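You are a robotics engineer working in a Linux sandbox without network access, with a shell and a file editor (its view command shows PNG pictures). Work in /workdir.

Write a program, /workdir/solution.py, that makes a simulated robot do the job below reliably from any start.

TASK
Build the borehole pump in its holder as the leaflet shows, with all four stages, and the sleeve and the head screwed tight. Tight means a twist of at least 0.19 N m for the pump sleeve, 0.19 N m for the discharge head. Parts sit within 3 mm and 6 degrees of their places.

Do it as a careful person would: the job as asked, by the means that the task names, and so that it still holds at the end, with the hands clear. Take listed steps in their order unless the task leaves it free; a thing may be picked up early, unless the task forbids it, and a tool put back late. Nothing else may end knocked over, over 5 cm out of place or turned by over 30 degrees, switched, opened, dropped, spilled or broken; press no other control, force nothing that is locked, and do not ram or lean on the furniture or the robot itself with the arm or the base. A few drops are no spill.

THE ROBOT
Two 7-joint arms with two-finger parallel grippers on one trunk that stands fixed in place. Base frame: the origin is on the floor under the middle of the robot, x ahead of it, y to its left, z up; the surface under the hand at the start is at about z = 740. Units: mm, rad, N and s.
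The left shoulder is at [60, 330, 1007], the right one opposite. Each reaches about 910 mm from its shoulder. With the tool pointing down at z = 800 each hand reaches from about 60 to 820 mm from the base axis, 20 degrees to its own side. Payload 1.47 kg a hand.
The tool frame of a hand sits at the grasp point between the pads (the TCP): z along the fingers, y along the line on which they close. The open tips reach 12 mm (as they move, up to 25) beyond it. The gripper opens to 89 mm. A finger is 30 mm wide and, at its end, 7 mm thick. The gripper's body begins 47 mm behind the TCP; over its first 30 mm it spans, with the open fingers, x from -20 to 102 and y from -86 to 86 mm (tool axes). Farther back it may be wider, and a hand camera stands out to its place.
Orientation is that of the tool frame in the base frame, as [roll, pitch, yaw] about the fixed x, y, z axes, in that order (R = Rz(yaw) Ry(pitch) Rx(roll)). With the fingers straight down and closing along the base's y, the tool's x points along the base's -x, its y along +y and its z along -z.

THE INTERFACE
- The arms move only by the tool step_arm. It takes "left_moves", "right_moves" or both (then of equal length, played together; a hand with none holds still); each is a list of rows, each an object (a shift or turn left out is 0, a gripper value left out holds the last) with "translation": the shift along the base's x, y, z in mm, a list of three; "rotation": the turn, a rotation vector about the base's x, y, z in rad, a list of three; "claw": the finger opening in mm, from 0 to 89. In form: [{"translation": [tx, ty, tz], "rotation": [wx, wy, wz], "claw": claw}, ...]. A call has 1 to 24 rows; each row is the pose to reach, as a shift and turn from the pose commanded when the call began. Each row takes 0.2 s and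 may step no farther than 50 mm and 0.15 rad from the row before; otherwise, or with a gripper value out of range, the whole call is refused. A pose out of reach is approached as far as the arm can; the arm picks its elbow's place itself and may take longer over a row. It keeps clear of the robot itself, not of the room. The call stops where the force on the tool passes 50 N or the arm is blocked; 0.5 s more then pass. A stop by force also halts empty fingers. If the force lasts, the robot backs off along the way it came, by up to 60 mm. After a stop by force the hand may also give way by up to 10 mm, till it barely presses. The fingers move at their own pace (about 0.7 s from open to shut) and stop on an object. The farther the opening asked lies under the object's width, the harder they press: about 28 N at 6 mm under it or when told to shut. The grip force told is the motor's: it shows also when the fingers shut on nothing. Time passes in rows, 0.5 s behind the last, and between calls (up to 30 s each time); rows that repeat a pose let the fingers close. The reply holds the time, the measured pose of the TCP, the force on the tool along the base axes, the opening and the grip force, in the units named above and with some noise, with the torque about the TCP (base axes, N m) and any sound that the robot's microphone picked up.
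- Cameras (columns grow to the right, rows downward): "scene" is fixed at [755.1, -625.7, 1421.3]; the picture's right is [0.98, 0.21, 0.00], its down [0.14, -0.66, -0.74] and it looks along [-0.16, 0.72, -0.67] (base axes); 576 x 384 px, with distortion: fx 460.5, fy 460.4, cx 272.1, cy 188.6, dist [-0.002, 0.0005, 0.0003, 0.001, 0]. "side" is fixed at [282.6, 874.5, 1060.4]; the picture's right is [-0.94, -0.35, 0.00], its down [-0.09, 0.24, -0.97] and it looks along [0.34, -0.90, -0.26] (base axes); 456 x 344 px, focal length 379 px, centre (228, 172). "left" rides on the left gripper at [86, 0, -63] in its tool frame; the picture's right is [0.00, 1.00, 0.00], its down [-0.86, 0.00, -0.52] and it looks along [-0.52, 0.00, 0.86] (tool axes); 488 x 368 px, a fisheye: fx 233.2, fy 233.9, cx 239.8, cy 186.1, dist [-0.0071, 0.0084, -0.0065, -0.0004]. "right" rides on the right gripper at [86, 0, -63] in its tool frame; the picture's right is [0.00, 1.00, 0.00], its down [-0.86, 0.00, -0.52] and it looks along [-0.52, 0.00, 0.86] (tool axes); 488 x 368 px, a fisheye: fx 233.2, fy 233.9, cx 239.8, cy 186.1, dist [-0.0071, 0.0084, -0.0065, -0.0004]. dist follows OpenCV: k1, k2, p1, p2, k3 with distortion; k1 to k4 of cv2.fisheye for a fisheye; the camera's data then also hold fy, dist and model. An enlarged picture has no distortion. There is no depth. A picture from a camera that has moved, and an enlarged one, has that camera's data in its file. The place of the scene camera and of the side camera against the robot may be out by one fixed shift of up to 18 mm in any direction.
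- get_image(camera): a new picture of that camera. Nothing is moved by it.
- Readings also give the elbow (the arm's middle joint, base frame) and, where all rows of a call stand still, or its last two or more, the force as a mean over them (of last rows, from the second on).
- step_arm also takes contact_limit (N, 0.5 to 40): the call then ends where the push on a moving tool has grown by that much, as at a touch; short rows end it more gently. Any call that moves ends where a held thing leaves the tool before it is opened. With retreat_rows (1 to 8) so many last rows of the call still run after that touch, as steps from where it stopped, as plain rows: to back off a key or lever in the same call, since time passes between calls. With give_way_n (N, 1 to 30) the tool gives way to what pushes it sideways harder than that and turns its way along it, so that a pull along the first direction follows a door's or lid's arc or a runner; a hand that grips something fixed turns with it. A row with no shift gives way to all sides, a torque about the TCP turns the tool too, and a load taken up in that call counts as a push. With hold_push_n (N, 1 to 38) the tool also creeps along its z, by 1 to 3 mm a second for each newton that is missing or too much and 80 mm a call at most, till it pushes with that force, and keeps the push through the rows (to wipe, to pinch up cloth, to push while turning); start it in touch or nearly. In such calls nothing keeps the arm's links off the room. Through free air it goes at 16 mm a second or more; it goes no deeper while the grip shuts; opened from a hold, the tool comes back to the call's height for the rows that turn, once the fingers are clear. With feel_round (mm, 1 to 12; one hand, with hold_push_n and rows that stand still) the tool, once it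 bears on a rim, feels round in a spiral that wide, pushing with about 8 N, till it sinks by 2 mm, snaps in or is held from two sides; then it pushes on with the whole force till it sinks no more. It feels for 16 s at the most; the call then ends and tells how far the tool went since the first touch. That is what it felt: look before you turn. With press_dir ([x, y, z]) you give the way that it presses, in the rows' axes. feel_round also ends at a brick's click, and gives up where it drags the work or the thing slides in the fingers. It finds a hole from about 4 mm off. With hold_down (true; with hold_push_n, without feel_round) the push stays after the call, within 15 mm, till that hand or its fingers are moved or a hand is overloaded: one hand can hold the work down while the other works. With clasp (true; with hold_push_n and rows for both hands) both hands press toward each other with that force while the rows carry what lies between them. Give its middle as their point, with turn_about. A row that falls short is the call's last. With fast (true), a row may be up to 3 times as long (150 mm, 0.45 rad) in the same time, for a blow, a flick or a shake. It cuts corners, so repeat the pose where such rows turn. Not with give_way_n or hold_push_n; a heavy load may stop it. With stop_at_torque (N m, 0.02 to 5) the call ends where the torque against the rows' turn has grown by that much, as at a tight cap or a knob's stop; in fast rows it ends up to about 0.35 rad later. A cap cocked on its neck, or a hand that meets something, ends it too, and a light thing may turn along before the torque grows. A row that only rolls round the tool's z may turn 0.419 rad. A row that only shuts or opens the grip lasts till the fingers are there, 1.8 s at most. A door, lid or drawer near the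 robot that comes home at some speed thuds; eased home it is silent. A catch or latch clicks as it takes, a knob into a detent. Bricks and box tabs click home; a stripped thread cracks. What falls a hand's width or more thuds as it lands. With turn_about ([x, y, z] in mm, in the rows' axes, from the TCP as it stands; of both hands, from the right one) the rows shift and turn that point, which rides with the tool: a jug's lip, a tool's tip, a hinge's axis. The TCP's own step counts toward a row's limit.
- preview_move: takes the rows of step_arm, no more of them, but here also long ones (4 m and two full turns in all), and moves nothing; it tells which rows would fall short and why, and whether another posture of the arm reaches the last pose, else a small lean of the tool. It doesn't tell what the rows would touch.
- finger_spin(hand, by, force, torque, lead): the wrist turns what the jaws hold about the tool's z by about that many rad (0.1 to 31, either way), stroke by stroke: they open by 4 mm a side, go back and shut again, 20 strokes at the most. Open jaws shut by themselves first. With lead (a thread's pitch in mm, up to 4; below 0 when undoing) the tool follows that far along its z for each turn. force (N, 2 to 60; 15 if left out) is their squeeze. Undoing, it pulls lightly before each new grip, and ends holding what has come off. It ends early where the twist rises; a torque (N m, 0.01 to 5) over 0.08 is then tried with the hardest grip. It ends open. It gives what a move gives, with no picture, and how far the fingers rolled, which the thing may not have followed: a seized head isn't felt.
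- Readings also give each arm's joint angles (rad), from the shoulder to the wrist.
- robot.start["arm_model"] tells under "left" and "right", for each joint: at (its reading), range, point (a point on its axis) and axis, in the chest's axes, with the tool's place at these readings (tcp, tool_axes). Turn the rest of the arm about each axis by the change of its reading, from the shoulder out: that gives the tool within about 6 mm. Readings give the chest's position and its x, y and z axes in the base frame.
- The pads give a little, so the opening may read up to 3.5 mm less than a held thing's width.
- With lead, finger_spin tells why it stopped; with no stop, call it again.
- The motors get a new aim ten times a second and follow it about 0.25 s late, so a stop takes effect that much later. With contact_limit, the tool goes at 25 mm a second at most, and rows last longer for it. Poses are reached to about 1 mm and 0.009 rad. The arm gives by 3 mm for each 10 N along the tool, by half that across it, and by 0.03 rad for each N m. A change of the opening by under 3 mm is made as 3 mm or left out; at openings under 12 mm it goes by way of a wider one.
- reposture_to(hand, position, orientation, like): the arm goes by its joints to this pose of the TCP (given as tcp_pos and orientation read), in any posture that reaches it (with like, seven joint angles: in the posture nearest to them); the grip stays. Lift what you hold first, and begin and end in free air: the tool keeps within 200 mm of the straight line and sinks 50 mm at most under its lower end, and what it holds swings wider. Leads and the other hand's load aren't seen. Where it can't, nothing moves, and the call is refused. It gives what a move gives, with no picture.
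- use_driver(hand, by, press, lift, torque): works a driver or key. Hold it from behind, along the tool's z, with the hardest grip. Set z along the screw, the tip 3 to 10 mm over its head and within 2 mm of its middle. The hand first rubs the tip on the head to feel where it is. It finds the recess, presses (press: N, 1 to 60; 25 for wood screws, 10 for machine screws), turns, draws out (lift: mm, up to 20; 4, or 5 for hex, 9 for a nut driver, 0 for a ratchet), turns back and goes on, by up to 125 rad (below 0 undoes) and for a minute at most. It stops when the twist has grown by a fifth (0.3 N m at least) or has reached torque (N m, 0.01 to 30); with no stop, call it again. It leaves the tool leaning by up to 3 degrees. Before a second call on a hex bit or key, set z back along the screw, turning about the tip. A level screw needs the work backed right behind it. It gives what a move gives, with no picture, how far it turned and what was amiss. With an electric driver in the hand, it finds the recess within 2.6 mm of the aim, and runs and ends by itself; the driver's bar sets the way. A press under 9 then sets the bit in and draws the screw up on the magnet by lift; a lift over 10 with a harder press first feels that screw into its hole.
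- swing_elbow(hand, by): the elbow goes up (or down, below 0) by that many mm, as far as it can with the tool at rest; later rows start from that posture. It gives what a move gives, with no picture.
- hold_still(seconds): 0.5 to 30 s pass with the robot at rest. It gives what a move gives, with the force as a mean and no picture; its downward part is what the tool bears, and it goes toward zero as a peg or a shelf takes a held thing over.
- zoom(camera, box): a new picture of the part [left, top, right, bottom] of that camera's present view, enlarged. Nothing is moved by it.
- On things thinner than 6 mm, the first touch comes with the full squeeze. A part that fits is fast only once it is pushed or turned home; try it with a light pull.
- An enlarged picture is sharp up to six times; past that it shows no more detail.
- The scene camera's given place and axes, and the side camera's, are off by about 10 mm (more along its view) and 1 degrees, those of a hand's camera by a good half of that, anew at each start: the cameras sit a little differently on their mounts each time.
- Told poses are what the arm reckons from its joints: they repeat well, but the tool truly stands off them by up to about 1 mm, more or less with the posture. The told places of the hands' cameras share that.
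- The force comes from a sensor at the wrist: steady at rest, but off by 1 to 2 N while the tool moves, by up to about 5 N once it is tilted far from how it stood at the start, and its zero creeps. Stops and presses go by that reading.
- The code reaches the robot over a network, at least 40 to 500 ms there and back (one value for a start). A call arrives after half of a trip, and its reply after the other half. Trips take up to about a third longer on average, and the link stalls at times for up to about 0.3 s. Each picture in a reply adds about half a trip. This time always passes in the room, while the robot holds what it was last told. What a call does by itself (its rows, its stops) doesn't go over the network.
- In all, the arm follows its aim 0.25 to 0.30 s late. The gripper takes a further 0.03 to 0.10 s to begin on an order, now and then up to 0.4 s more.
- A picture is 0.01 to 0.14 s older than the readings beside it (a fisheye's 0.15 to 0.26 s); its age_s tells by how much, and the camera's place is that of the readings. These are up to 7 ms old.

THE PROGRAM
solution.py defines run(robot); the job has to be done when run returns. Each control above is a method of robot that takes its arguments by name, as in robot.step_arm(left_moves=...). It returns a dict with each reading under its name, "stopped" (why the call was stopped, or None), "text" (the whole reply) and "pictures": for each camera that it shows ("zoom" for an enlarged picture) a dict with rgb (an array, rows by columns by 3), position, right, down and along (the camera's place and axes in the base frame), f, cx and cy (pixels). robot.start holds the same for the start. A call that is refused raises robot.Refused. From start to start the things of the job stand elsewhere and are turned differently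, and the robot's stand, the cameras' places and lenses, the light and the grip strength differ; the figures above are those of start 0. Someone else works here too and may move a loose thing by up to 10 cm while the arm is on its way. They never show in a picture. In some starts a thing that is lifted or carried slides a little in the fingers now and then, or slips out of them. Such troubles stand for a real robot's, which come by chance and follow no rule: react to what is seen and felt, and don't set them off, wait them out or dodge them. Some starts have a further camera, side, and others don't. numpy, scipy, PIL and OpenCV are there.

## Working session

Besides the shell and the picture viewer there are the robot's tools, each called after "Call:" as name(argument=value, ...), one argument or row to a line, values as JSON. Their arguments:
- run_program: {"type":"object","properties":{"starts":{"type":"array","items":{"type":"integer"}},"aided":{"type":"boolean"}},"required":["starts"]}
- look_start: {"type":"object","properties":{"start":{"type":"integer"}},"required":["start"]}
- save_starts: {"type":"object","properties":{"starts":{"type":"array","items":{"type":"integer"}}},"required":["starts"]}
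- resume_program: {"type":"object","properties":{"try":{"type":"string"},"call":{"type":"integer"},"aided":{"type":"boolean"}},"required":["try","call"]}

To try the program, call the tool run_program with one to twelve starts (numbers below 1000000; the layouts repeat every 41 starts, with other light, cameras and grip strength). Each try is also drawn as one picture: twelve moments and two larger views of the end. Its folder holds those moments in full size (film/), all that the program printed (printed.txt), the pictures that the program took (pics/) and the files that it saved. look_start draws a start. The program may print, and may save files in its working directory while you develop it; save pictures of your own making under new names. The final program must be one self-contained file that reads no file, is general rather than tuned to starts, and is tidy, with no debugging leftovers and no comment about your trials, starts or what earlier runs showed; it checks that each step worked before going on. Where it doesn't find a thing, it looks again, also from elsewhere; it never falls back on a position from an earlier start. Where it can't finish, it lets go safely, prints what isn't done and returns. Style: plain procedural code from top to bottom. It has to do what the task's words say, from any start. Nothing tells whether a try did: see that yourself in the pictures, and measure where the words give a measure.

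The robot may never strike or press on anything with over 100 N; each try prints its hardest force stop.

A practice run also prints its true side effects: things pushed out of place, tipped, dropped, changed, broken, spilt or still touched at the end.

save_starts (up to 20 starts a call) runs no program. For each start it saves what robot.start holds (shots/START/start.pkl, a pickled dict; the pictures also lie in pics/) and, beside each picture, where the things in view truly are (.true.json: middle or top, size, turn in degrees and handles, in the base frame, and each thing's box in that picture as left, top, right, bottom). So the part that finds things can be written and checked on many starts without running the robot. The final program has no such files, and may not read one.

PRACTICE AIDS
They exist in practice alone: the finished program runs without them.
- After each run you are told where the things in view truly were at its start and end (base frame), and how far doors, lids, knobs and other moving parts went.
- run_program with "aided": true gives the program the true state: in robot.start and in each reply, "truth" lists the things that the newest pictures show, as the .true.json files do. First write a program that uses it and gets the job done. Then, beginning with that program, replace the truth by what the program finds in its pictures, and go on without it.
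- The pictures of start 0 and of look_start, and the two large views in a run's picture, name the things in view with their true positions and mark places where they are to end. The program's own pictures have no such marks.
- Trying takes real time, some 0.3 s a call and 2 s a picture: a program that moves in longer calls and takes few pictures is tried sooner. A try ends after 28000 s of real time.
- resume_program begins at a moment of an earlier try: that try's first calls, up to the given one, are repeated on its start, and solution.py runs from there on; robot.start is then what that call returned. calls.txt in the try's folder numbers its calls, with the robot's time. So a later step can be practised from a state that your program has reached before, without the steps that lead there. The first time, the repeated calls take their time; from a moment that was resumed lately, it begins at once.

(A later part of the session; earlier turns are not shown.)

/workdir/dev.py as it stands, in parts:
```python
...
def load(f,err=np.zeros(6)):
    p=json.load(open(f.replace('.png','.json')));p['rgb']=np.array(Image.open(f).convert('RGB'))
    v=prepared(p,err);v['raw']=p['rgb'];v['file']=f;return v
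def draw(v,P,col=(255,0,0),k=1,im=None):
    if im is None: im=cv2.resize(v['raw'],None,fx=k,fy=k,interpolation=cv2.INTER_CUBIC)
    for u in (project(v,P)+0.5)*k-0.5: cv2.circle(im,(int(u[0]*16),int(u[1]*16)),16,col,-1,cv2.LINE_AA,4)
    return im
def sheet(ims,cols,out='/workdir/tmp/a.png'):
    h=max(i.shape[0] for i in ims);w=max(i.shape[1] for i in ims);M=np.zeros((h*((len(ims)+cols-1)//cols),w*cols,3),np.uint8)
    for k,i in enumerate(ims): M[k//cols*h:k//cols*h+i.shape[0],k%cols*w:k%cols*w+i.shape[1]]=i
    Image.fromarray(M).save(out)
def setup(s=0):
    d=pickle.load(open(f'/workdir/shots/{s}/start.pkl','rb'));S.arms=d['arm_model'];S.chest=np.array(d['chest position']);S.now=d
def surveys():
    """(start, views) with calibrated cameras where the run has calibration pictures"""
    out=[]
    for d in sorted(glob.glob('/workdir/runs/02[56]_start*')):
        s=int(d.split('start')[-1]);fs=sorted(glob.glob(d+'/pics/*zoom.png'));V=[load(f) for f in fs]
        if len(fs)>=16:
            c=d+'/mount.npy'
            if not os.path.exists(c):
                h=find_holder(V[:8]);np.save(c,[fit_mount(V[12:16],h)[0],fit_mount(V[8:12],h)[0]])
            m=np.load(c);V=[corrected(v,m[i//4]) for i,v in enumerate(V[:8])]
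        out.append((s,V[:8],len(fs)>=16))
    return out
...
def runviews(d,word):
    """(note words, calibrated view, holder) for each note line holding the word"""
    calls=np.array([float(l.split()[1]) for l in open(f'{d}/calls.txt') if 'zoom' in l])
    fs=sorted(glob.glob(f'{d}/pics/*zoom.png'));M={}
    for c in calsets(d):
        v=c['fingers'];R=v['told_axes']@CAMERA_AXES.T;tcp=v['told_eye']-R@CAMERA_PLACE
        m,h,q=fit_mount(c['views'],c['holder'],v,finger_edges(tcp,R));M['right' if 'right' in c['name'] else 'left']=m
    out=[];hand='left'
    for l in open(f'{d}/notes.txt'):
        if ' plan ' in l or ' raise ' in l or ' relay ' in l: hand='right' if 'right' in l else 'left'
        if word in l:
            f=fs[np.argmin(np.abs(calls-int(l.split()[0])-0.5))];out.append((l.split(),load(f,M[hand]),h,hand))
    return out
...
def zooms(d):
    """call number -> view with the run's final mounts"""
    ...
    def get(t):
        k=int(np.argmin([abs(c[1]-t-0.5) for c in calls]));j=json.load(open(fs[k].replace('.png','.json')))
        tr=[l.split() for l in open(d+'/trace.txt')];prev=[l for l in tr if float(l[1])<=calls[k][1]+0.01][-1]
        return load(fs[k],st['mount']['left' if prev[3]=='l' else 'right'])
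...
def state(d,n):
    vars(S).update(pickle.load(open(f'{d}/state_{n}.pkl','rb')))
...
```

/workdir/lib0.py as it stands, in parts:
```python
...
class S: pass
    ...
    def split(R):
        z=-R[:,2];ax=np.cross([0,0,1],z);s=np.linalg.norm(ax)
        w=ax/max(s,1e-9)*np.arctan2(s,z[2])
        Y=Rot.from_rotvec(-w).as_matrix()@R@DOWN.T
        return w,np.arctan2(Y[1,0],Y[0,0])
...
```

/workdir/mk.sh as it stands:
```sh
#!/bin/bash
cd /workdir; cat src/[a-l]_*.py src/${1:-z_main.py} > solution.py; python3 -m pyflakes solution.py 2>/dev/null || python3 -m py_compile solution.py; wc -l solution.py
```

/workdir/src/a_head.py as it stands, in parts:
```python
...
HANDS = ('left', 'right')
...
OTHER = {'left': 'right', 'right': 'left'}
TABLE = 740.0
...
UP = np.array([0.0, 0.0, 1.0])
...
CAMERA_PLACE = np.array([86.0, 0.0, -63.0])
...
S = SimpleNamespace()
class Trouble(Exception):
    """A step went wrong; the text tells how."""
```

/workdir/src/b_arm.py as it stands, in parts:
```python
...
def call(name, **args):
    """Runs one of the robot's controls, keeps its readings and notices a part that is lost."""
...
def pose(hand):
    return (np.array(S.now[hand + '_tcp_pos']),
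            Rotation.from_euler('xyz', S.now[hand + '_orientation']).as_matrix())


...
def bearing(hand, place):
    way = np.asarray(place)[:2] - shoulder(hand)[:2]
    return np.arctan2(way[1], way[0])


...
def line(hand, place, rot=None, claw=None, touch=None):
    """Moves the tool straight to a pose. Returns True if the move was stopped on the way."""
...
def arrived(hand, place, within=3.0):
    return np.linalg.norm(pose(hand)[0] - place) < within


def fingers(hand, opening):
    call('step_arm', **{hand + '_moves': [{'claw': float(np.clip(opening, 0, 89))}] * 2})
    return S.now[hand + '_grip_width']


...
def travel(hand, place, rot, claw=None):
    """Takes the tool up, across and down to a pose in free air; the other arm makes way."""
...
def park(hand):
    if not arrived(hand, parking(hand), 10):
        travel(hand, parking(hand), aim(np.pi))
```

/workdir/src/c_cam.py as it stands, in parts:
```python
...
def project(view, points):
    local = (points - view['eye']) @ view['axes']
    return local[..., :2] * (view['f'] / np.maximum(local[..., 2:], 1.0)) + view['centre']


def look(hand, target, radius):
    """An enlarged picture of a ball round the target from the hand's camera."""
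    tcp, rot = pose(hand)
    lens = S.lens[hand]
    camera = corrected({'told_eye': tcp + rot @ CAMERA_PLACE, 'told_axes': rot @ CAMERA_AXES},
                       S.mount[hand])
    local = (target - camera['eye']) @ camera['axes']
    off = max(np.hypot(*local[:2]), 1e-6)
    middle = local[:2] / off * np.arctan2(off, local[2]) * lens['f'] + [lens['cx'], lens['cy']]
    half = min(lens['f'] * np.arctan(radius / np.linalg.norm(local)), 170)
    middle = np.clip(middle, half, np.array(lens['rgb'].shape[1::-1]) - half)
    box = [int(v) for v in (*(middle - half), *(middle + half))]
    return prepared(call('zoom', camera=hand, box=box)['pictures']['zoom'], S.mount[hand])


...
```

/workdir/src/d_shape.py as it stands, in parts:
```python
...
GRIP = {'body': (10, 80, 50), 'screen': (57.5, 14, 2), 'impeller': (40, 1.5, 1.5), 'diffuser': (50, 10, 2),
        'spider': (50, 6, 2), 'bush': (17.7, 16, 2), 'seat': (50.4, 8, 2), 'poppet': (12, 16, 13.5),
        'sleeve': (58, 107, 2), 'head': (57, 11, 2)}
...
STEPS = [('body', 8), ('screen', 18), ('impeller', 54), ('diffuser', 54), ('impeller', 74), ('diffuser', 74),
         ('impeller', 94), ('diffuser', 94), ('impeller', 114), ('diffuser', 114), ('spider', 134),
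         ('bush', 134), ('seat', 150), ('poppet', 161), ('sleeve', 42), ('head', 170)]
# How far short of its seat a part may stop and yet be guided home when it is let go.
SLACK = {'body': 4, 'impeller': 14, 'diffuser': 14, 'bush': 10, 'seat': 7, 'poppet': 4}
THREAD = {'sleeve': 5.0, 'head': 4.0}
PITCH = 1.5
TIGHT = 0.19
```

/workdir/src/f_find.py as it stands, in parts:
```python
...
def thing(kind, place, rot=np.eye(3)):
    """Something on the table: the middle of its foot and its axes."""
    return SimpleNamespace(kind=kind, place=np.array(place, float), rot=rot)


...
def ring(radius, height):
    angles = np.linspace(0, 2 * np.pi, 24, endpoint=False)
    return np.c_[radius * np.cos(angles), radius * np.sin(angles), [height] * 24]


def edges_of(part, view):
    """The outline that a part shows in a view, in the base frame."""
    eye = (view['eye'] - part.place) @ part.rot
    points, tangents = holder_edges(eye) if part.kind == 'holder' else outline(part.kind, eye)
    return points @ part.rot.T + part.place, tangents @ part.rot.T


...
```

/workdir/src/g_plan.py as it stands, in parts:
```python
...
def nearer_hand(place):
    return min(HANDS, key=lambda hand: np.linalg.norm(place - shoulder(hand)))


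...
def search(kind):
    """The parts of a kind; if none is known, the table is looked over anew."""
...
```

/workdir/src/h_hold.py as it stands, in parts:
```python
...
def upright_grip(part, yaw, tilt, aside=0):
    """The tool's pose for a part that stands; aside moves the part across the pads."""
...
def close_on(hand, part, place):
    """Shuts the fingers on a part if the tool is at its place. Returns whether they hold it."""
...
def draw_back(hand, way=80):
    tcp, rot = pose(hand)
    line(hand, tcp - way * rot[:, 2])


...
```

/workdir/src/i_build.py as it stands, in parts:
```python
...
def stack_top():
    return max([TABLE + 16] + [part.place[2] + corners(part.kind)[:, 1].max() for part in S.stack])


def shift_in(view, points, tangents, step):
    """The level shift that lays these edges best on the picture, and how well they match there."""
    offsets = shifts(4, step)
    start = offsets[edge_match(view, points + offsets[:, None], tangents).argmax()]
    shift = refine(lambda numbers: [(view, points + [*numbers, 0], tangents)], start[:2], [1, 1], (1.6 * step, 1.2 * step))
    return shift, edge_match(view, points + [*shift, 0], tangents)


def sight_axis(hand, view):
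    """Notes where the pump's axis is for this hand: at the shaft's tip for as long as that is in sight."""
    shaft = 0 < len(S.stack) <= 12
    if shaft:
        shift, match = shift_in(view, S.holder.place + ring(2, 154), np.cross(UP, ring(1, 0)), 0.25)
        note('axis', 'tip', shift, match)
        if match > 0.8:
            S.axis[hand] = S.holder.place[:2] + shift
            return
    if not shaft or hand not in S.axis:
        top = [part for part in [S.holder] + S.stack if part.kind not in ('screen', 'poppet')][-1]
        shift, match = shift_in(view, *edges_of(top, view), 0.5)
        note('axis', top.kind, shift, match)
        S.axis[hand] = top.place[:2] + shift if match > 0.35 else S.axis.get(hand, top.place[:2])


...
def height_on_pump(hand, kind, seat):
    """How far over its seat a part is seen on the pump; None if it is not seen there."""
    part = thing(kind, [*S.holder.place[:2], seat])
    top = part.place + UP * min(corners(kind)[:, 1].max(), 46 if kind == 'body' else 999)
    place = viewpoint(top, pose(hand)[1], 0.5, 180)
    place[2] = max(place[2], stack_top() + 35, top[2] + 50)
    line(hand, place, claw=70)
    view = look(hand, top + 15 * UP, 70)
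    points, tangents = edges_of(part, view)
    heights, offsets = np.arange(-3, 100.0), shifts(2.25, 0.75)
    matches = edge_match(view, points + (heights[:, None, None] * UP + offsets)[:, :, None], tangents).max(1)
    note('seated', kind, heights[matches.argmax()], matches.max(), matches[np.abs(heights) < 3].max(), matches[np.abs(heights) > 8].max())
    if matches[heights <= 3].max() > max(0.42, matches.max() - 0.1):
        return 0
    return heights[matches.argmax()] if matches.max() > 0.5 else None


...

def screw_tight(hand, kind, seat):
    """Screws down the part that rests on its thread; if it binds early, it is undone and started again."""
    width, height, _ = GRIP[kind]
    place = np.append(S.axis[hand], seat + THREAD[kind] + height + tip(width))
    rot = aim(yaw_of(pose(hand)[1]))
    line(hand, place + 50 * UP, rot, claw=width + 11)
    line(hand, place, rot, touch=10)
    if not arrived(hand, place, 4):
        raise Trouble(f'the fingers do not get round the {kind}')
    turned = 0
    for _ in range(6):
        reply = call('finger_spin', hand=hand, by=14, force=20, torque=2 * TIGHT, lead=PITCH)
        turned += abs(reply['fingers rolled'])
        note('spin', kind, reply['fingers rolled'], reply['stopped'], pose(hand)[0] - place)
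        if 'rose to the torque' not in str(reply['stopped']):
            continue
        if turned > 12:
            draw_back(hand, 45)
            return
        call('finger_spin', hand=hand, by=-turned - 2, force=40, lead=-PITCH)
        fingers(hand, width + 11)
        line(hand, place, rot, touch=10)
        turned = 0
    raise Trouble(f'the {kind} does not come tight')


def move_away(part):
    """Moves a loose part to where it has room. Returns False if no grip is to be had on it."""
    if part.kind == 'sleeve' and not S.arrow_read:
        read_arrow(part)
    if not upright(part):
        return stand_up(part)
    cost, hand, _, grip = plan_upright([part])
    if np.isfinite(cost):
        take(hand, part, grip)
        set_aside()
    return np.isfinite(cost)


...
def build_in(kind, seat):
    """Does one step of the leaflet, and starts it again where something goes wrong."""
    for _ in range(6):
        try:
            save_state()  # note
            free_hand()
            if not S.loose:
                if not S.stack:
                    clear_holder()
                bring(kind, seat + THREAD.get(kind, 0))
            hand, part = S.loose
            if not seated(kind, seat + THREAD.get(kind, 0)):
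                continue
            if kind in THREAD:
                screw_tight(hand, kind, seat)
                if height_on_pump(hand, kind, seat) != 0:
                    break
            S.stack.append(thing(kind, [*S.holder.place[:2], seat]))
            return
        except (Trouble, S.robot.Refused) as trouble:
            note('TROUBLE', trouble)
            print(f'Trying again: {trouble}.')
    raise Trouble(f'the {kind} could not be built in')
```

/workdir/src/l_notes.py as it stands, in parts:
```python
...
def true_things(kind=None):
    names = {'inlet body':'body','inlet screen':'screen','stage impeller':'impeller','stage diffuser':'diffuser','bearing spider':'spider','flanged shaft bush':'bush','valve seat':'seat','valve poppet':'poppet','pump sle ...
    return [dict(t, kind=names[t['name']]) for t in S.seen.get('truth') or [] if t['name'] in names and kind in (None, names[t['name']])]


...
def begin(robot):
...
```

View /workdir/tmp/a.png

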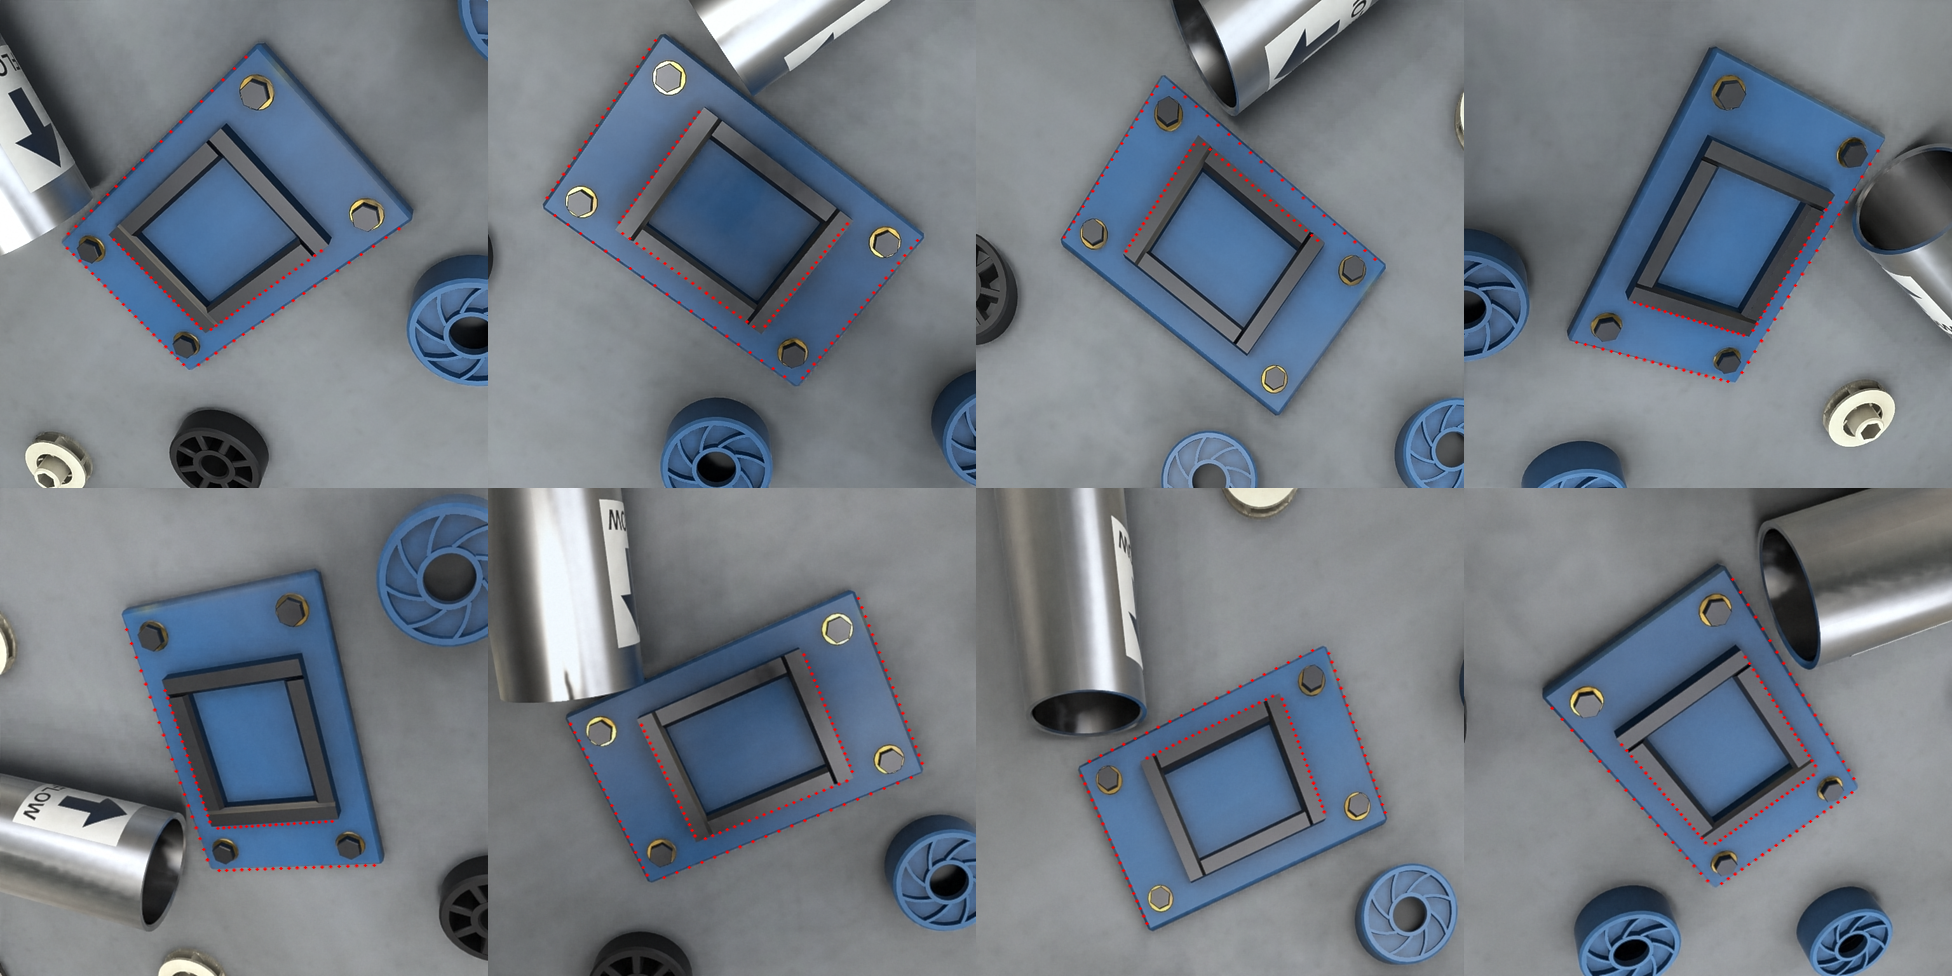

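```bash
cd /workdir; cat > t3.py <<'EOF'
from dev import *
import re
for d in sorted(glob.glob('runs/040_start*')):
    fs=sorted(glob.glob(d+'/pics/*zoom.png'),key=lambda f:int(os.path.basename(f).split('_')[0]))
    calls=[(int(l.split()[0]),float(l.split()[1])) for l in open(f'{d}/calls.txt') if 'zoom' in l]
    tr=[l for l in open(d+'/trace.txt')]
    ms=[l.split('[')[-1].split(']')[0].split() for l in open(d+'/notes.txt') if ' mount ' in l]
    if len(ms)!=2: continue
    print(d)
    for i,k in enumerate([8,9,10,11,13,14,15,16]):
        prev=[l for l in tr if float(l.split()[1])<=calls[k][1]+0.001][-1]
        g=re.findall(r'\[(.*?)\]',prev);p=np.array(eval('['+g[0]+']'));R=Rotation.from_euler('xyz',eval('['+g[1]+']')).as_matrix()
        j=json.load(open(fs[k].replace('.png','.json')))
        print('  ',prev.split()[2],ms[i//4][i%4],'dt %.2f'%(calls[k][1]-float(prev.split()[1])),j.get('age_s'),np.array(j['position'])-(p+R@CAMERA_PLACE))
EOF
python3 t3.py | head -100
```

```text
runs/040_start107
   step 0.92 dt 0.40 0.222 [-0.81 -0.62 -0.29]
   repo 0.83 dt 0.40 0.233 [-0.45 -0.44  0.06]
   repo 0.86 dt 0.50 0.217 [-1.01  0.26  0.35]
   step 0.93 dt 0.40 0.228 [-0.87 -0.27  0.36]
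   step 0.94 dt 0.40 0.184 [ 0.16 -0.18  0.27]
   repo 0.83 dt 0.40 0.171 [-0.16 -0.14  0.57]
   repo 0.86 dt 0.50 0.176 [ 0.38 -0.17  0.65]
   step 0.83 dt 0.50 0.194 [0.07 0.51 0.62]
runs/040_start123
   step 0.95 dt 0.30 0.174 [-0.43 -0.05  0.03]
   repo 0.82 dt 0.40 0.179 [-0.36 -0.28  0.2 ]
   repo 0.9 dt 0.30 0.163 [-0.48  0.13 -0.65]
   step 0.94 dt 0.40 0.164 [-1.32  0.49  0.03]
   step 0.96 dt 0.30 0.179 [0.1  0.14 0.4 ]
   step 0.9 dt 0.40 0.208 [0.39 0.31 0.26]
   repo 0.88 dt 0.30 0.178 [ 0.89 -0.31  0.05]
   step 0.88 dt 0.40 0.176 [0.51 0.45 0.62]
runs/040_start128
   step 0.95 dt 0.20 0.202 [ 0.78  0.47 -0.39]
   repo 0.83 dt 0.20 0.217 [0.89 0.27 0.39]
   repo 0.8 dt 0.20 0.22 [ 0.71  0.93 -0.  ]
   step 0.94 dt 0.20 0.205 [0.62 0.75 0.71]
   step 0.96 dt 0.20 0.183 [ 0.02 -0.34  0.47]
   repo 0.87 dt 0.30 0.188 [ 0.17 -0.34  0.77]
   repo 0.79 dt 0.30 0.185 [ 0.42 -0.5   0.42]
   step 0.9 dt 0.20 0.197 [ 0.12 -0.07  0.36]
runs/040_start164
   step 0.88 dt 0.30 0.251 [ 0.16  0.31 -0.03]
   repo 0.82 dt 0.30 0.247 [ 1.02  0.27 -0.54]
   repo 0.87 dt 0.30 0.229 [ 0.33  0.52 -0.1 ]
   step 0.93 dt 0.20 0.229 [0.57 0.81 0.36]
   step 0.95 dt 0.30 0.204 [-0.07 -0.52  0.58]
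   step 0.84 dt 0.30 0.195 [ 0.24 -0.26  0.56]
   repo 0.84 dt 0.30 0.224 [ 0.19 -0.42  0.35]
   step 0.84 dt 0.30 0.217 [0.16 0.2  1.03]
runs/040_start178
   step 0.93 dt 0.10 0.238 [ 0.36  0.59 -0.23]
   step 0.83 dt 0.10 0.234 [0.19 0.68 0.17]
   repo 0.84 dt 0.10 0.249 [ 0.49  0.68 -0.2 ]
   step 0.46 dt 0.10 0.253 [-0.04  0.5   0.18]
   step 0.97 dt 0.10 0.221 [-0.11 -0.12  0.25]
   repo 0.77 dt 0.10 0.195 [ 0.07 -0.49  0.69]
   repo 0.89 dt 0.10 0.21 [ 0.21 -0.24  0.03]
   step 0.89 dt 0.10 0.21 [0.16 0.27 0.44]
runs/040_start180
   step 0.93 dt 0.10 0.206 [-0.46  0.31 -0.04]
   repo 0.59 dt 0.00 0.214 [-0.33  0.56 -0.15]
   repo 0.91 dt 0.00 0.22 [-0.5   0.81 -0.34]
   step 0.93 dt 0.10 0.225 [-0.33  0.63 -0.18]
   step 0.95 dt 0.10 0.161 [ 0.09 -0.28  0.13]
   step 0.84 dt 0.10 0.176 [ 0.25 -0.12  0.26]
   repo 0.89 dt 0.10 0.162 [0.46 0.09 0.15]
   step 0.86 dt 0.00 0.177 [0.37 0.22 0.48]
runs/040_start185
   step 0.91 dt 0.30 0.188 [-0.44 -0.46 -0.17]
   repo 0.81 dt 0.30 0.212 [-0.19 -0.58 -0.03]
   repo 0.87 dt 0.30 0.201 [-0.43  0.22 -0.03]
   step 0.92 dt 0.30 0.188 [-0.56 -0.01 -0.23]
   step 0.96 dt 0.30 0.219 [0.1  0.23 0.65]
   step 0.87 dt 0.20 0.223 [0.17 0.01 0.6 ]
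   repo 0.79 dt 0.30 0.242 [0.27 0.14 1.47]
   step 0.88 dt 0.30 0.209 [0.09 0.49 0.72]
runs/040_start189
   step 0.93 dt 0.20 0.206 [ 0.75 -0.68  0.14]
   repo 0.87 dt 0.20 0.227 [ 0.64 -0.71  0.29]
   repo 0.9 dt 0.20 0.214 [ 1.01 -0.26 -0.4 ]
   step 0.94 dt 0.20 0.205 [ 0.25 -0.61 -0.26]
   step 0.95 dt 0.20 0.24 [-0.74 -0.34  0.34]
   repo 0.88 dt 0.20 0.251 [-0.43 -0.15  0.19]
   repo 0.9 dt 0.20 0.248 [-0.6  -0.13  0.37]
   step 0.87 dt 0.20 0.239 [-0.22  0.14  0.25]
runs/040_start192
   step 0.92 dt 0.10 0.175 [ 1.17 -0.29 -0.12]
   repo 0.8 dt 0.10 0.165 [ 1.07 -0.28 -0.1 ]
   repo 0.84 dt 0.10 0.169 [ 1.15  0.12 -0.83]
   step 0.93 dt 0.10 0.166 [ 1.    0.15 -0.15]
   step 0.94 dt 0.10 0.169 [-0.36 -0.34  0.41]
   step 0.85 dt 0.10 0.183 [ 0.05 -0.14  0.46]
   repo 0.87 dt 0.10 0.156 [ 0.26 -0.46  0.55]
   step 0.87 dt 0.10 0.18 [-0.13 -0.26  0.53]
runs/040_start95
   step 0.93 dt 0.20 0.213 [-0.04  0.57  0.2 ]
   step 0.87 dt 0.20 0.229 [-0.35  0.86 -0.1 ]
   repo 0.84 dt 0.20 0.238 [-0.43  0.91  0.05]
   step 0.93 dt 0.20 0.216 [-0.74  0.84 -0.21]
   step 0.95 dt 0.20 0.214 [ 0.25 -0.21  0.6 ]
   repo 0.85 dt 0.20 0.222 [ 0.04 -0.45  0.76]
   repo 0.9 dt 0.30 0.204 [0.21 0.2  0.67]
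   step 0.88 dt 0.30 0.232 [0.3  0.3  0.33]
runs/040_start99
   step 0.95 dt 0.00 0.225 [ 0.47 -0.23 -0.46]
   repo 0.6 dt 0.10 0.208 [0.78 0.23 0.4 ]
   repo 0.49 dt 0.00 0.207 [0.81 0.19 0.1 ]
   step 0.95 dt 0.10 0.224 [ 0.48 -0.05 -0.07]
   step 0.91 dt 0.10 0.183 [ 0.17 -0.6   0.11]
   repo 0.75 dt 0.00 0.163 [-0.5   0.24  0.42]
   repo 0.9 dt 0.10 0.165 [ 0.15 -0.13  0.11]
   step 0.89 dt 0.10 0.182 [0.11 0.27 0.3 ]
```

```bash
cd /workdir; python3 - <<'EOF'
import re
def sub(f,a,b):
    s=open(f).read(); assert s.count(a)==1,(f,a,s.count(a)); open(f,'w').write(s.replace(a,b))
sub('src/c_cam.py','''    """An enlarged picture of a ball round the target from the hand's camera."""
    tcp, rot''','''    """An enlarged picture of a ball round the target from the hand's camera, once the arm is at rest."""
    call('hold_still', seconds=0.5)
    tcp, rot''')
sub('src/i_build.py','''        shift, match = shift_in(view, *edges_of(top, view), 0.5)
''','''        points, tangents = edges_of(top, view)
        if not shaft:
            rim = (np.linalg.norm((points - top.place)[:, :2], axis=1) > 20) & (points[:, 2] > stack_top() - 25)
            points, tangents = points[rim], tangents[rim]
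        shift, match = shift_in(view, points, tangents, 0.5)
''')
s=open('src/i_build.py').read()
a=s.index('def screw_tight');b=s.index('def move_away')
s=s[:a]+'''def screw_tight(kind, seat):
    """Screws down the part that rests on its thread. One that binds early or does not catch is lifted off."""
    hand = nearer_hand(S.holder.place)
    part = thing(kind, [*S.axis.get(hand, S.holder.place[:2]), seat + THREAD[kind]])
    S.loose = hand, part
    place, rot = upright_grip(part, bearing(hand, part.place) + np.pi, 0)
    travel(hand, place + 45 * UP, rot, GRIP[kind][0] + 11)
    line(hand, place, rot, touch=10)
    if not arrived(hand, place, 4):
        raise Trouble(f'the fingers do not get round the {kind}')
    S.loose, turned = None, 0
    for _ in range(3):
        reply = call('finger_spin', hand=hand, by=14, force=20, torque=2 * TIGHT, lead=PITCH)
        turned += abs(reply['fingers rolled'])
        note('spin', kind, reply['fingers rolled'], reply['stopped'], pose(hand)[0] - place)
        if 'rose to the torque' in str(reply['stopped']):
            if turned > 12:
                draw_back(hand, 45)
                return
            call('finger_spin', hand=hand, by=-turned - 2, force=40, lead=-PITCH)
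            break
    part.place[:2] = pose(hand)[0][:2]
    close_on(hand, part, pose(hand)[0])
    raise Trouble(f'the {kind} does not come tight')


'''+s[b:]
open('src/i_build.py','w').write(s)
sub('src/i_build.py','''            hand, part = S.loose
            if not seated''','''            if not seated''')
sub('src/i_build.py','''                screw_tight(hand, kind, seat)
                if height_on_pump(hand, kind, seat) != 0:''','''                screw_tight(kind, seat)
                if height_on_pump(nearer_hand(S.holder.place), kind, seat) != 0:''')
sub('src/i_build.py','''    place[2] = max(place[2], stack_top() + 35, top[2] + 50)
    line(hand, place, claw=70)''','''    place[2] = max(place[2], stack_top() + 35, top[2] + 50)
    park(OTHER[hand])
    line(hand, place, claw=70)''')
sub('src/d_shape.py',"'seat': 7, 'poppet': 4}","'seat': 7, 'poppet': 4, 'head': 2}")
EOF
./mk.sh
cat > t1.py <<'EOF'
from dev import *
import re
notes=[]
def note(*a): notes.append(a)
import dev; dev.note=note
for d in sorted(glob.glob('runs/040_start*')):
    ns=sorted(int(f.split('_')[-1][:-4]) for f in glob.glob(d+'/state_*.pkl'))
    Z=zooms(d);L=open(d+'/notes.txt').readlines();tr=[l.split() for l in open(d+'/trace.txt')]
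    state(d,ns[1])
    print(d)
    for l in L:
        if 'axis sleeve' in l or 'axis seat' in l:
            t=int(l.split()[0]);v=Z(t);hand='left' if [x for x in tr if float(x[1])<=t+1][-1][3]=='l' else 'right'
            n=15 if 'sleeve' in l else 14
            S.stack=[thing(k,[*S.holder.place[:2],TABLE+z]) for k,z in STEPS[:n]]
            tips=[np.array([float(x) for x in re.search(r'\[(.*)\]',m).group(1).split()]) for m in L if 'axis tip' in m and [x for x in tr if float(x[1])<=int(m.split()[0])+1][-1][3]==hand[0]]
            sight_axis(hand,v)
            print('   ',hand,l.strip(),'->',notes[-1][2],round(notes[-1][3],2),'tips',np.mean(tips,0) if tips else None)
EOF
python3 t1.py
```

```text
1558 solution.py
runs/040_start107
    left 630 axis seat [1.49 0.38] 0.89 -> [1.41 0.28] 0.85 tips [0.55 0.31]
    left 716 axis seat [ 1.29 -0.34] 0.62 -> [1.18 0.6 ] 0.85 tips [0.55 0.31]
    right 843 axis sleeve [ 0.84 -1.36] 0.69 -> [ 0.89 -1.41] 0.9 tips [ 1.06 -1.49]
runs/040_start123
    right 555 axis seat [ 0.97 -0.67] 0.93 -> [ 0.89 -0.6 ] 0.91 tips [ 0.05 -0.98]
    left 650 axis seat [1.04 0.74] 0.66 -> [1.54 0.42] 0.92 tips [0.43 0.46]
    right 783 axis sleeve [-2.1 -0.8] 0.67 -> [-0.36  0.02] 0.92 tips [ 0.05 -0.98]
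runs/040_start125
    left 539 axis seat [ 1.53 -2.17] 0.9 -> [ 0.67 -1.39] 0.84 tips [ 0.41 -1.04]
    right 602 axis seat [ 0.78 -1.96] 0.67 -> [ 0.76 -1.95] 0.9 tips [ 1.59 -0.61]
    right 724 axis sleeve [ 0.94 -1.38] 0.63 -> [2.11 1.39] 0.9 tips [ 1.59 -0.61]
runs/040_start128
    left 537 axis seat [1.9  1.65] 0.92 -> [1.69 2.02] 0.91 tips [0.52 1.18]
    left 666 axis seat [1.74 1.27] 0.7 -> [2.38 1.32] 0.93 tips [0.52 1.18]
    right 799 axis sleeve [0.21 2.92] 0.68 -> [0.21 2.99] 0.85 tips [1.09 2.17]
    right 809 axis sleeve [0.87 3.22] 0.72 -> [0.2  2.46] 0.88 tips [1.09 2.17]
runs/040_start164
    right 834 axis seat [0.19 1.58] 0.91 -> [0.2 1.6] 0.89 tips [-0.91  1.12]
    left 927 axis seat [1.55 0.46] 0.68 -> [1.54 0.45] 0.87 tips [0.31 0.79]
    right 1060 axis sleeve [-0.82  2.76] 0.64 -> [-0.82  2.75] 0.91 tips [-0.91  1.12]
runs/040_start178
    left 520 axis seat [ 0.09 -0.16] 0.92 -> [0.11 0.06] 0.98 tips [-0.34  0.63]
    left 591 axis seat [-0.56  0.2 ] 0.65 -> [-0.61 -0.11] 0.88 tips [-0.34  0.63]
    left 716 axis sleeve [0.15 0.36] 0.77 -> [-1.3   0.95] 0.9 tips [-0.34  0.63]
runs/040_start180
    left 501 axis seat [1.66 0.95] 0.92 -> [1.31 0.15] 0.89 tips [ 0.09 -0.42]
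    left 564 axis seat [1.11 0.32] 0.65 -> [1.86 0.3 ] 0.87 tips [ 0.09 -0.42]
    right 693 axis sleeve [-2.78  0.61] 0.75 -> [-1.55  1.93] 0.82 tips [-1.49  0.77]
runs/040_start185
    left 554 axis seat [ 0.55 -0.25] 0.93 -> [-0.16  0.47] 0.89 tips [0.32 0.19]
    left 638 axis seat [ 0.67 -0.56] 0.65 -> [ 0.49 -0.44] 0.92 tips [0.32 0.19]
    right 777 axis sleeve [-0.86  0.97] 0.78 -> [-0.78  1.04] 0.93 tips [ 0.04 -0.32]
runs/040_start189
    left 572 axis seat [ 1.84 -0.84] 0.93 -> [ 1.19 -1.2 ] 0.91 tips [ 0.51 -0.57]
    left 647 axis seat [ 2.04 -0.58] 0.68 -> [ 2.22 -0.71] 0.93 tips [ 0.51 -0.57]
    right 771 axis sleeve [ 2.05 -1.05] 0.69 -> [ 2.04 -1.04] 0.87 tips [ 1.62 -1.27]
runs/040_start192
    right 534 axis seat [4.09 0.83] 0.9 -> [4.08 1.47] 0.85 tips [ 1.84 -0.18]
    left 612 axis seat [2.45 0.37] 0.65 -> [2.59 0.42] 0.91 tips [ 1.58 -0.5 ]
    right 745 axis sleeve [1.55 1.03] 0.61 -> [1.59 0.96] 0.81 tips [ 1.84 -0.18]
runs/040_start95
    left 614 axis seat [2.23 0.9 ] 0.94 -> [1.33 0.68] 0.89 tips [ 0.78 -0.09]
    left 640 axis seat [1.82 0.29] 0.68 -> [2.71 0.38] 0.92 tips [ 0.78 -0.09]
    right 772 axis sleeve [-2.53 -0.9 ] 0.69 -> [-2.5 -0.9] 0.92 tips [-0.66 -0.63]
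runs/040_start99
    left 569 axis seat [ 0.97 -2.46] 0.92 -> [ 0.83 -2.99] 0.92 tips [ 0.3  -1.24]
    left 654 axis seat [ 1.06 -1.82] 0.7 -> [ 1.33 -2.46] 0.94 tips [ 0.3  -1.24]
    right 781 axis sleeve [1.3  2.91] 0.78 -> [2.26 2.27] 0.95 tips [1.4  0.64]
```

```bash
cd /workdir; cat > t1.py <<'EOF'
from dev import *
import re,dev
notes=[]
dev.note=lambda *a: notes.append(a)
ims=[]
for d,word in [('runs/040_start99','sleeve'),('runs/040_start95','sleeve'),('runs/040_start125','sleeve'),('runs/040_start95','seat'),('runs/040_start192','seat'),('runs/040_start128','seat')]:
    ns=sorted(int(f.split('_')[-1][:-4]) for f in glob.glob(d+'/state_*.pkl'))
    Z=zooms(d);L=open(d+'/notes.txt').readlines()
    state(d,ns[1])
    l=[l for l in L if 'axis '+word in l][-1]
    t=int(l.split()[0]);v=Z(t)
    n=15 if 'sleeve' in l else 14
    S.stack=[thing(k,[*S.holder.place[:2],TABLE+z]) for k,z in STEPS[:n]]
    sight_axis('left',v)
    p=[q for q in S.stack if q.kind==word][0];p.place[:2]=S.axis['left']
    P=edges_of(p,v)[0];P=P[(np.linalg.norm((P-p.place)[:,:2],axis=1)>20)&(P[:,2]>stack_top()-25)]
    k=4;im=draw(v,P,k=k);c=(project(v,P).mean(0)*k).astype(int)
    ims.append(im[c[1]-300:c[1]+300,c[0]-300:c[0]+300])
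sheet(ims,3)
EOF
python3 t1.py
```

```text
(no output)
```

View /workdir/tmp/a.png

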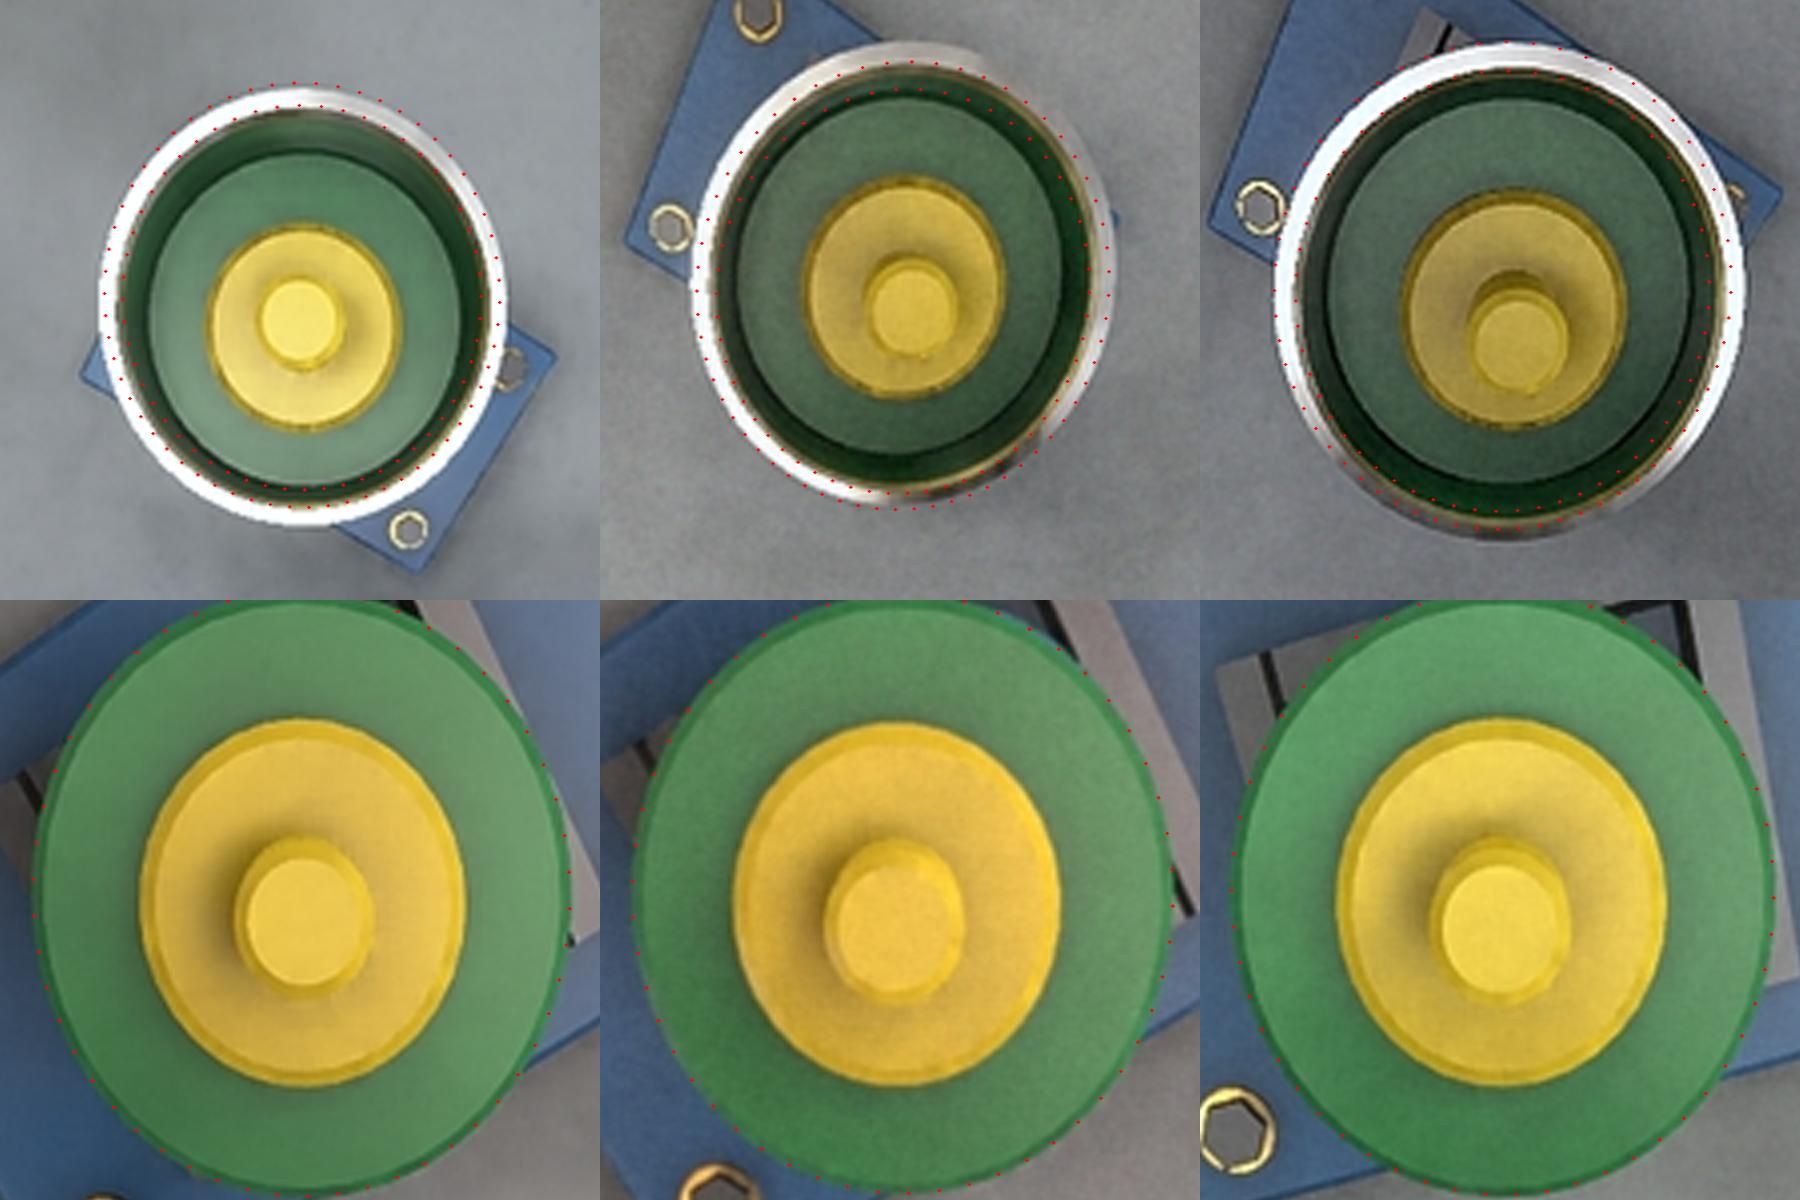

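```bash
cd /workdir; cat > t1.py <<'EOF'
from dev import *
import re
vec=lambda l:np.array([float(x) for x in re.search(r'\[(.*?)\]',l).group(1).split()])
E={'sleeve':[],'head':[]}
for d in sorted(glob.glob('runs/040_start*')):
    ns=sorted(int(f.split('_')[-1][:-4]) for f in glob.glob(d+'/state_*.pkl'))
    Z=zooms(d);L=open(d+'/notes.txt').readlines();tr=[l.split() for l in open(d+'/trace.txt')]
    state(d,ns[1])
    for kind,word in (('sleeve','axis seat'),('head','axis sleeve')):
        l=[l for l in L if word in l][-1]
        t=int(l.split()[0]);v=Z(t);hand='left' if [x for x in tr if float(x[1])<=t+1][-1][3]=='l' else 'right'
        tips=np.mean([vec(m) for m in L if 'axis tip' in m and [x for x in tr if float(x[1])<=int(m.split()[0])+1][-1][3]==hand[0]],0)
        true=vec(l)+np.mean([vec(m)[:2] for m in L if 'spin '+kind in m][:2],0)
        sh,m=shift_in(v,S.holder.place+ring(15,172),np.cross(UP,ring(1,0)),0.5)
        sh2,m2=shift_in(v,S.holder.place+ring(15,172),np.cross(UP,ring(1,0)),1)
        print(d[-3:],kind,hand,'old',vec(l),'poppet',sh,round(m,2),sh2,'tips',tips,'drift',true)
        E[kind].append([vec(l)-true,sh-true,sh2-true,tips-true,sh2-tips])
for k in E: print(k,np.mean(E[k],0),np.std(E[k],0))
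EOF
python3 t1.py
```

```text
107 sleeve left old [ 1.29 -0.34] poppet [1.26 0.44] 0.98 [1.27 0.44] tips [0.55 0.31] drift [ 0.7  -0.18]
107 head right old [ 0.84 -1.36] poppet [ 0.92 -1.31] 0.96 [ 1.04 -1.33] tips [ 1.06 -1.49] drift [ 1.6  -0.43]
123 sleeve left old [1.04 0.74] poppet [ 1.84 -0.  ] 0.98 [ 1.84 -0.  ] tips [0.43 0.46] drift [-0.49  0.92]
123 head right old [-2.1 -0.8] poppet [ 0.13 -0.44] 0.96 [ 0.74 -1.48] tips [ 0.05 -0.98] drift [-0.5   0.07]
125 sleeve right old [ 0.78 -1.96] poppet [ 1.03 -2.67] 0.98 [ 1.02 -2.67] tips [ 1.59 -0.61] drift [ 0.93 -0.55]
125 head right old [ 0.94 -1.38] poppet [ 2.19 -0.33] 0.94 [ 2.44 -0.71] tips [ 1.59 -0.61] drift [ 0.87 -0.65]
128 sleeve left old [1.74 1.27] poppet [3.03 1.25] 0.98 [3.03 1.25] tips [0.52 1.18] drift [-0.11  1.34]
128 head right old [0.87 3.22] poppet [0.17 1.59] 0.97 [0.14 1.26] tips [1.09 2.17] drift [-0.06  1.28]
164 sleeve left old [1.55 0.46] poppet [1.68 1.21] 0.97 [1.68 1.21] tips [0.31 0.79] drift [-0.66  0.82]
164 head right old [-0.82  2.76] poppet [-0.12  2.72] 0.96 [0.02 2.65] tips [-0.91  1.12] drift [-1.56  0.41]
178 sleeve left old [-0.56  0.2 ] poppet [ 0.07 -0.83] 0.98 [ 0.07 -0.83] tips [-0.34  0.63] drift [-1.22  0.94]
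178 head left old [0.15 0.36] poppet [-1.12 -0.14] 0.96 [-1.43 -1.07] tips [-0.34  0.63] drift [-1.52  1.75]
180 sleeve left old [1.11 0.32] poppet [2.38 0.24] 0.97 [2.38 0.24] tips [ 0.09 -0.42] drift [-0.89  0.55]
180 head right old [-2.78  0.61] poppet [-0.46  1.87] 0.97 [-0.33  1.9 ] tips [-1.49  0.77] drift [-0.49  0.95]
185 sleeve left old [ 0.67 -0.56] poppet [ 0.64 -0.36] 0.98 [ 0.65 -0.36] tips [0.32 0.19] drift [-0.39  0.68]
185 head right old [-0.86  0.97] poppet [-2.34  0.96] 0.89 [-2.09  0.61] tips [ 0.04 -0.32] drift [-0.79  1.73]
189 sleeve left old [ 2.04 -0.58] poppet [ 2.78 -1.12] 0.98 [ 2.77 -1.12] tips [ 0.51 -0.57] drift [-0.15 -0.54]
189 head right old [ 2.05 -1.05] poppet [ 2.3  -2.14] 0.96 [ 2.41 -2.05] tips [ 1.62 -1.27] drift [-0.2  -0.79]
192 sleeve left old [2.45 0.37] poppet [3.25 0.62] 0.98 [3.25 0.62] tips [ 1.58 -0.5 ] drift [0.6  0.31]
192 head right old [1.55 1.03] poppet [2.95 1.93] 0.96 [3.18 1.88] tips [ 1.84 -0.18] drift [1.6  0.62]
t95 sleeve left old [1.82 0.29] poppet [3.12 0.15] 0.98 [3.12 0.15] tips [ 0.78 -0.09] drift [-0.35  0.94]
t95 head right old [-2.53 -0.9 ] poppet [-0.47 -0.1 ] 0.96 [-0.37 -0.05] tips [-0.66 -0.63] drift [-0.16 -1.15]
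t99 sleeve left old [ 1.06 -1.82] poppet [ 1.5  -2.93] 0.98 [ 1.5  -2.93] tips [ 0.3  -1.24] drift [ 0.31 -1.04]
t99 head right old [1.3  2.91] poppet [-0.29  0.  ] 0.95 [-0.32  0.21] tips [1.4  0.64] drift [-1.09  0.76]
sleeve [[ 1.39 -0.48]
 [ 2.02 -0.68]
 [ 2.02 -0.68]
 [ 0.7  -0.34]
 [ 1.33 -0.34]] [[0.75 0.46]
 [1.09 0.88]
 [1.09 0.88]
 [0.38 0.42]
 [0.92 0.94]]
head [[ 0.08  0.15]
 [ 0.51  0.01]
 [ 0.64 -0.23]
 [ 0.63 -0.39]
 [ 0.01  0.16]] [[1.55 1.25]
 [1.04 1.18]
 [1.06 1.37]
 [0.96 0.83]
 [1.14 1.06]]
```

```bash
cd /workdir; cat > src/y_exp.py <<'EOF'


def show(tag, hand, kind):
    call('zoom', camera='scene', box=[150, 0, 450, 300])
    for t in true_things(kind):
        note(tag, t['kind'], t['centre'], t.get('tilt'), t.get('yaw'), pose(hand)[0], S.now[hand + '_grip_width'], S.now[hand + '_wrist_force'], S.now[hand + '_moment'])


def run(robot):
    begin(robot)
    hand = min(HANDS, key=lambda hand: np.linalg.norm(pose(hand)[0] - S.holder.place))
    kind = 'head' if robot.start['clock'] > 300 else 'body'
    show('start', hand, kind)
    reply = call('step_arm', **{hand + '_moves': [{}] * 2}, hold_push_n=8, feel_round=4, press_dir=[0, 0, -1])
    note(reply['stopped'], [l for l in reply['text'].splitlines() if not l.startswith(('left_', 'right_', 'chest'))])
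    show('felt', hand, kind)
    fingers(hand, S.now[hand + '_grip_width'] + 11)
    show('open', hand, kind)
EOF
./mk.sh y_exp.py; sed -n '/^6[0-9] /p' runs/040_start99/trace.txt | cut -c1-150
```

```text
1561 solution.py
60 92.4 step r [871.6, -81.0, 845.3] [3.133, -0.618, 0.379] 10.1 [-0.5, 1.0, 0.1] [0.291, 1.271, -0.002, 0.639, 0.075, 0.616, -0.133] ["right joints a
61 93.6 step r [871.6, -81.5, 905.4] [3.131, -0.618, 0.379] 10.1 [0.0, 0.1, -3.9] [0.29, 1.215, -0.005, 0.571, 0.068, 0.74, -0.12] ["right joints allo
62 95.5 step r [806.8, -101.9, 1044.4] [3.133, -0.618, 0.377] 10.1 [0.1, -0.1, -4.1] [0.291, 0.681, -0.005, 1.112, 0.068, 0.735, -0.122] ["right joint
63 97.9 repo r [618.0, 2.4, 1044.8] [3.136, -0.615, 1.569] 10.1 [0.2, 0.3, -3.9] [0.368, 0.405, -0.009, 1.433, 0.635, 1.141, -1.431] []
64 99.1 step r [619.8, 2.9, 1009.9] [3.128, -0.623, 1.573] 10.1 [0.1, 0.3, -3.8] [0.361, 0.419, 0.005, 1.51, 0.667, 1.058, -1.494] ["right joints allo
66 100.6 step r [620.7, 75.2, 1009.4] [3.138, -0.62, 1.564] 10.1 [0.1, 0.1, -4.2] [0.45, 0.538, 0.037, 1.346, 0.618, 1.03, -1.349] ["right joints allo
67 102.3 step r [621.0, 75.5, 870.9] [3.133, -0.611, 1.569] 10.1 [0.3, 0.1, -4.0] [0.459, 0.675, 0.058, 1.501, 0.728, 0.782, -1.552] ["right joints al
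68 104.0 step r [621.0, 74.5, 857.4] [3.133, -0.618, 1.571] 10.1 [-0.6, -0.8, -3.1] [0.449, 0.695, 0.072, 1.511, 0.745, 0.756, -1.58] ["right joints a
69 105.1 step r [622.1, 75.9, 872.4] [3.128, -0.621, 1.573] 10.1 [0.2, 0.2, -3.9] [0.449, 0.674, 0.07, 1.504, 0.733, 0.773, -1.56] ["right joints allo
```

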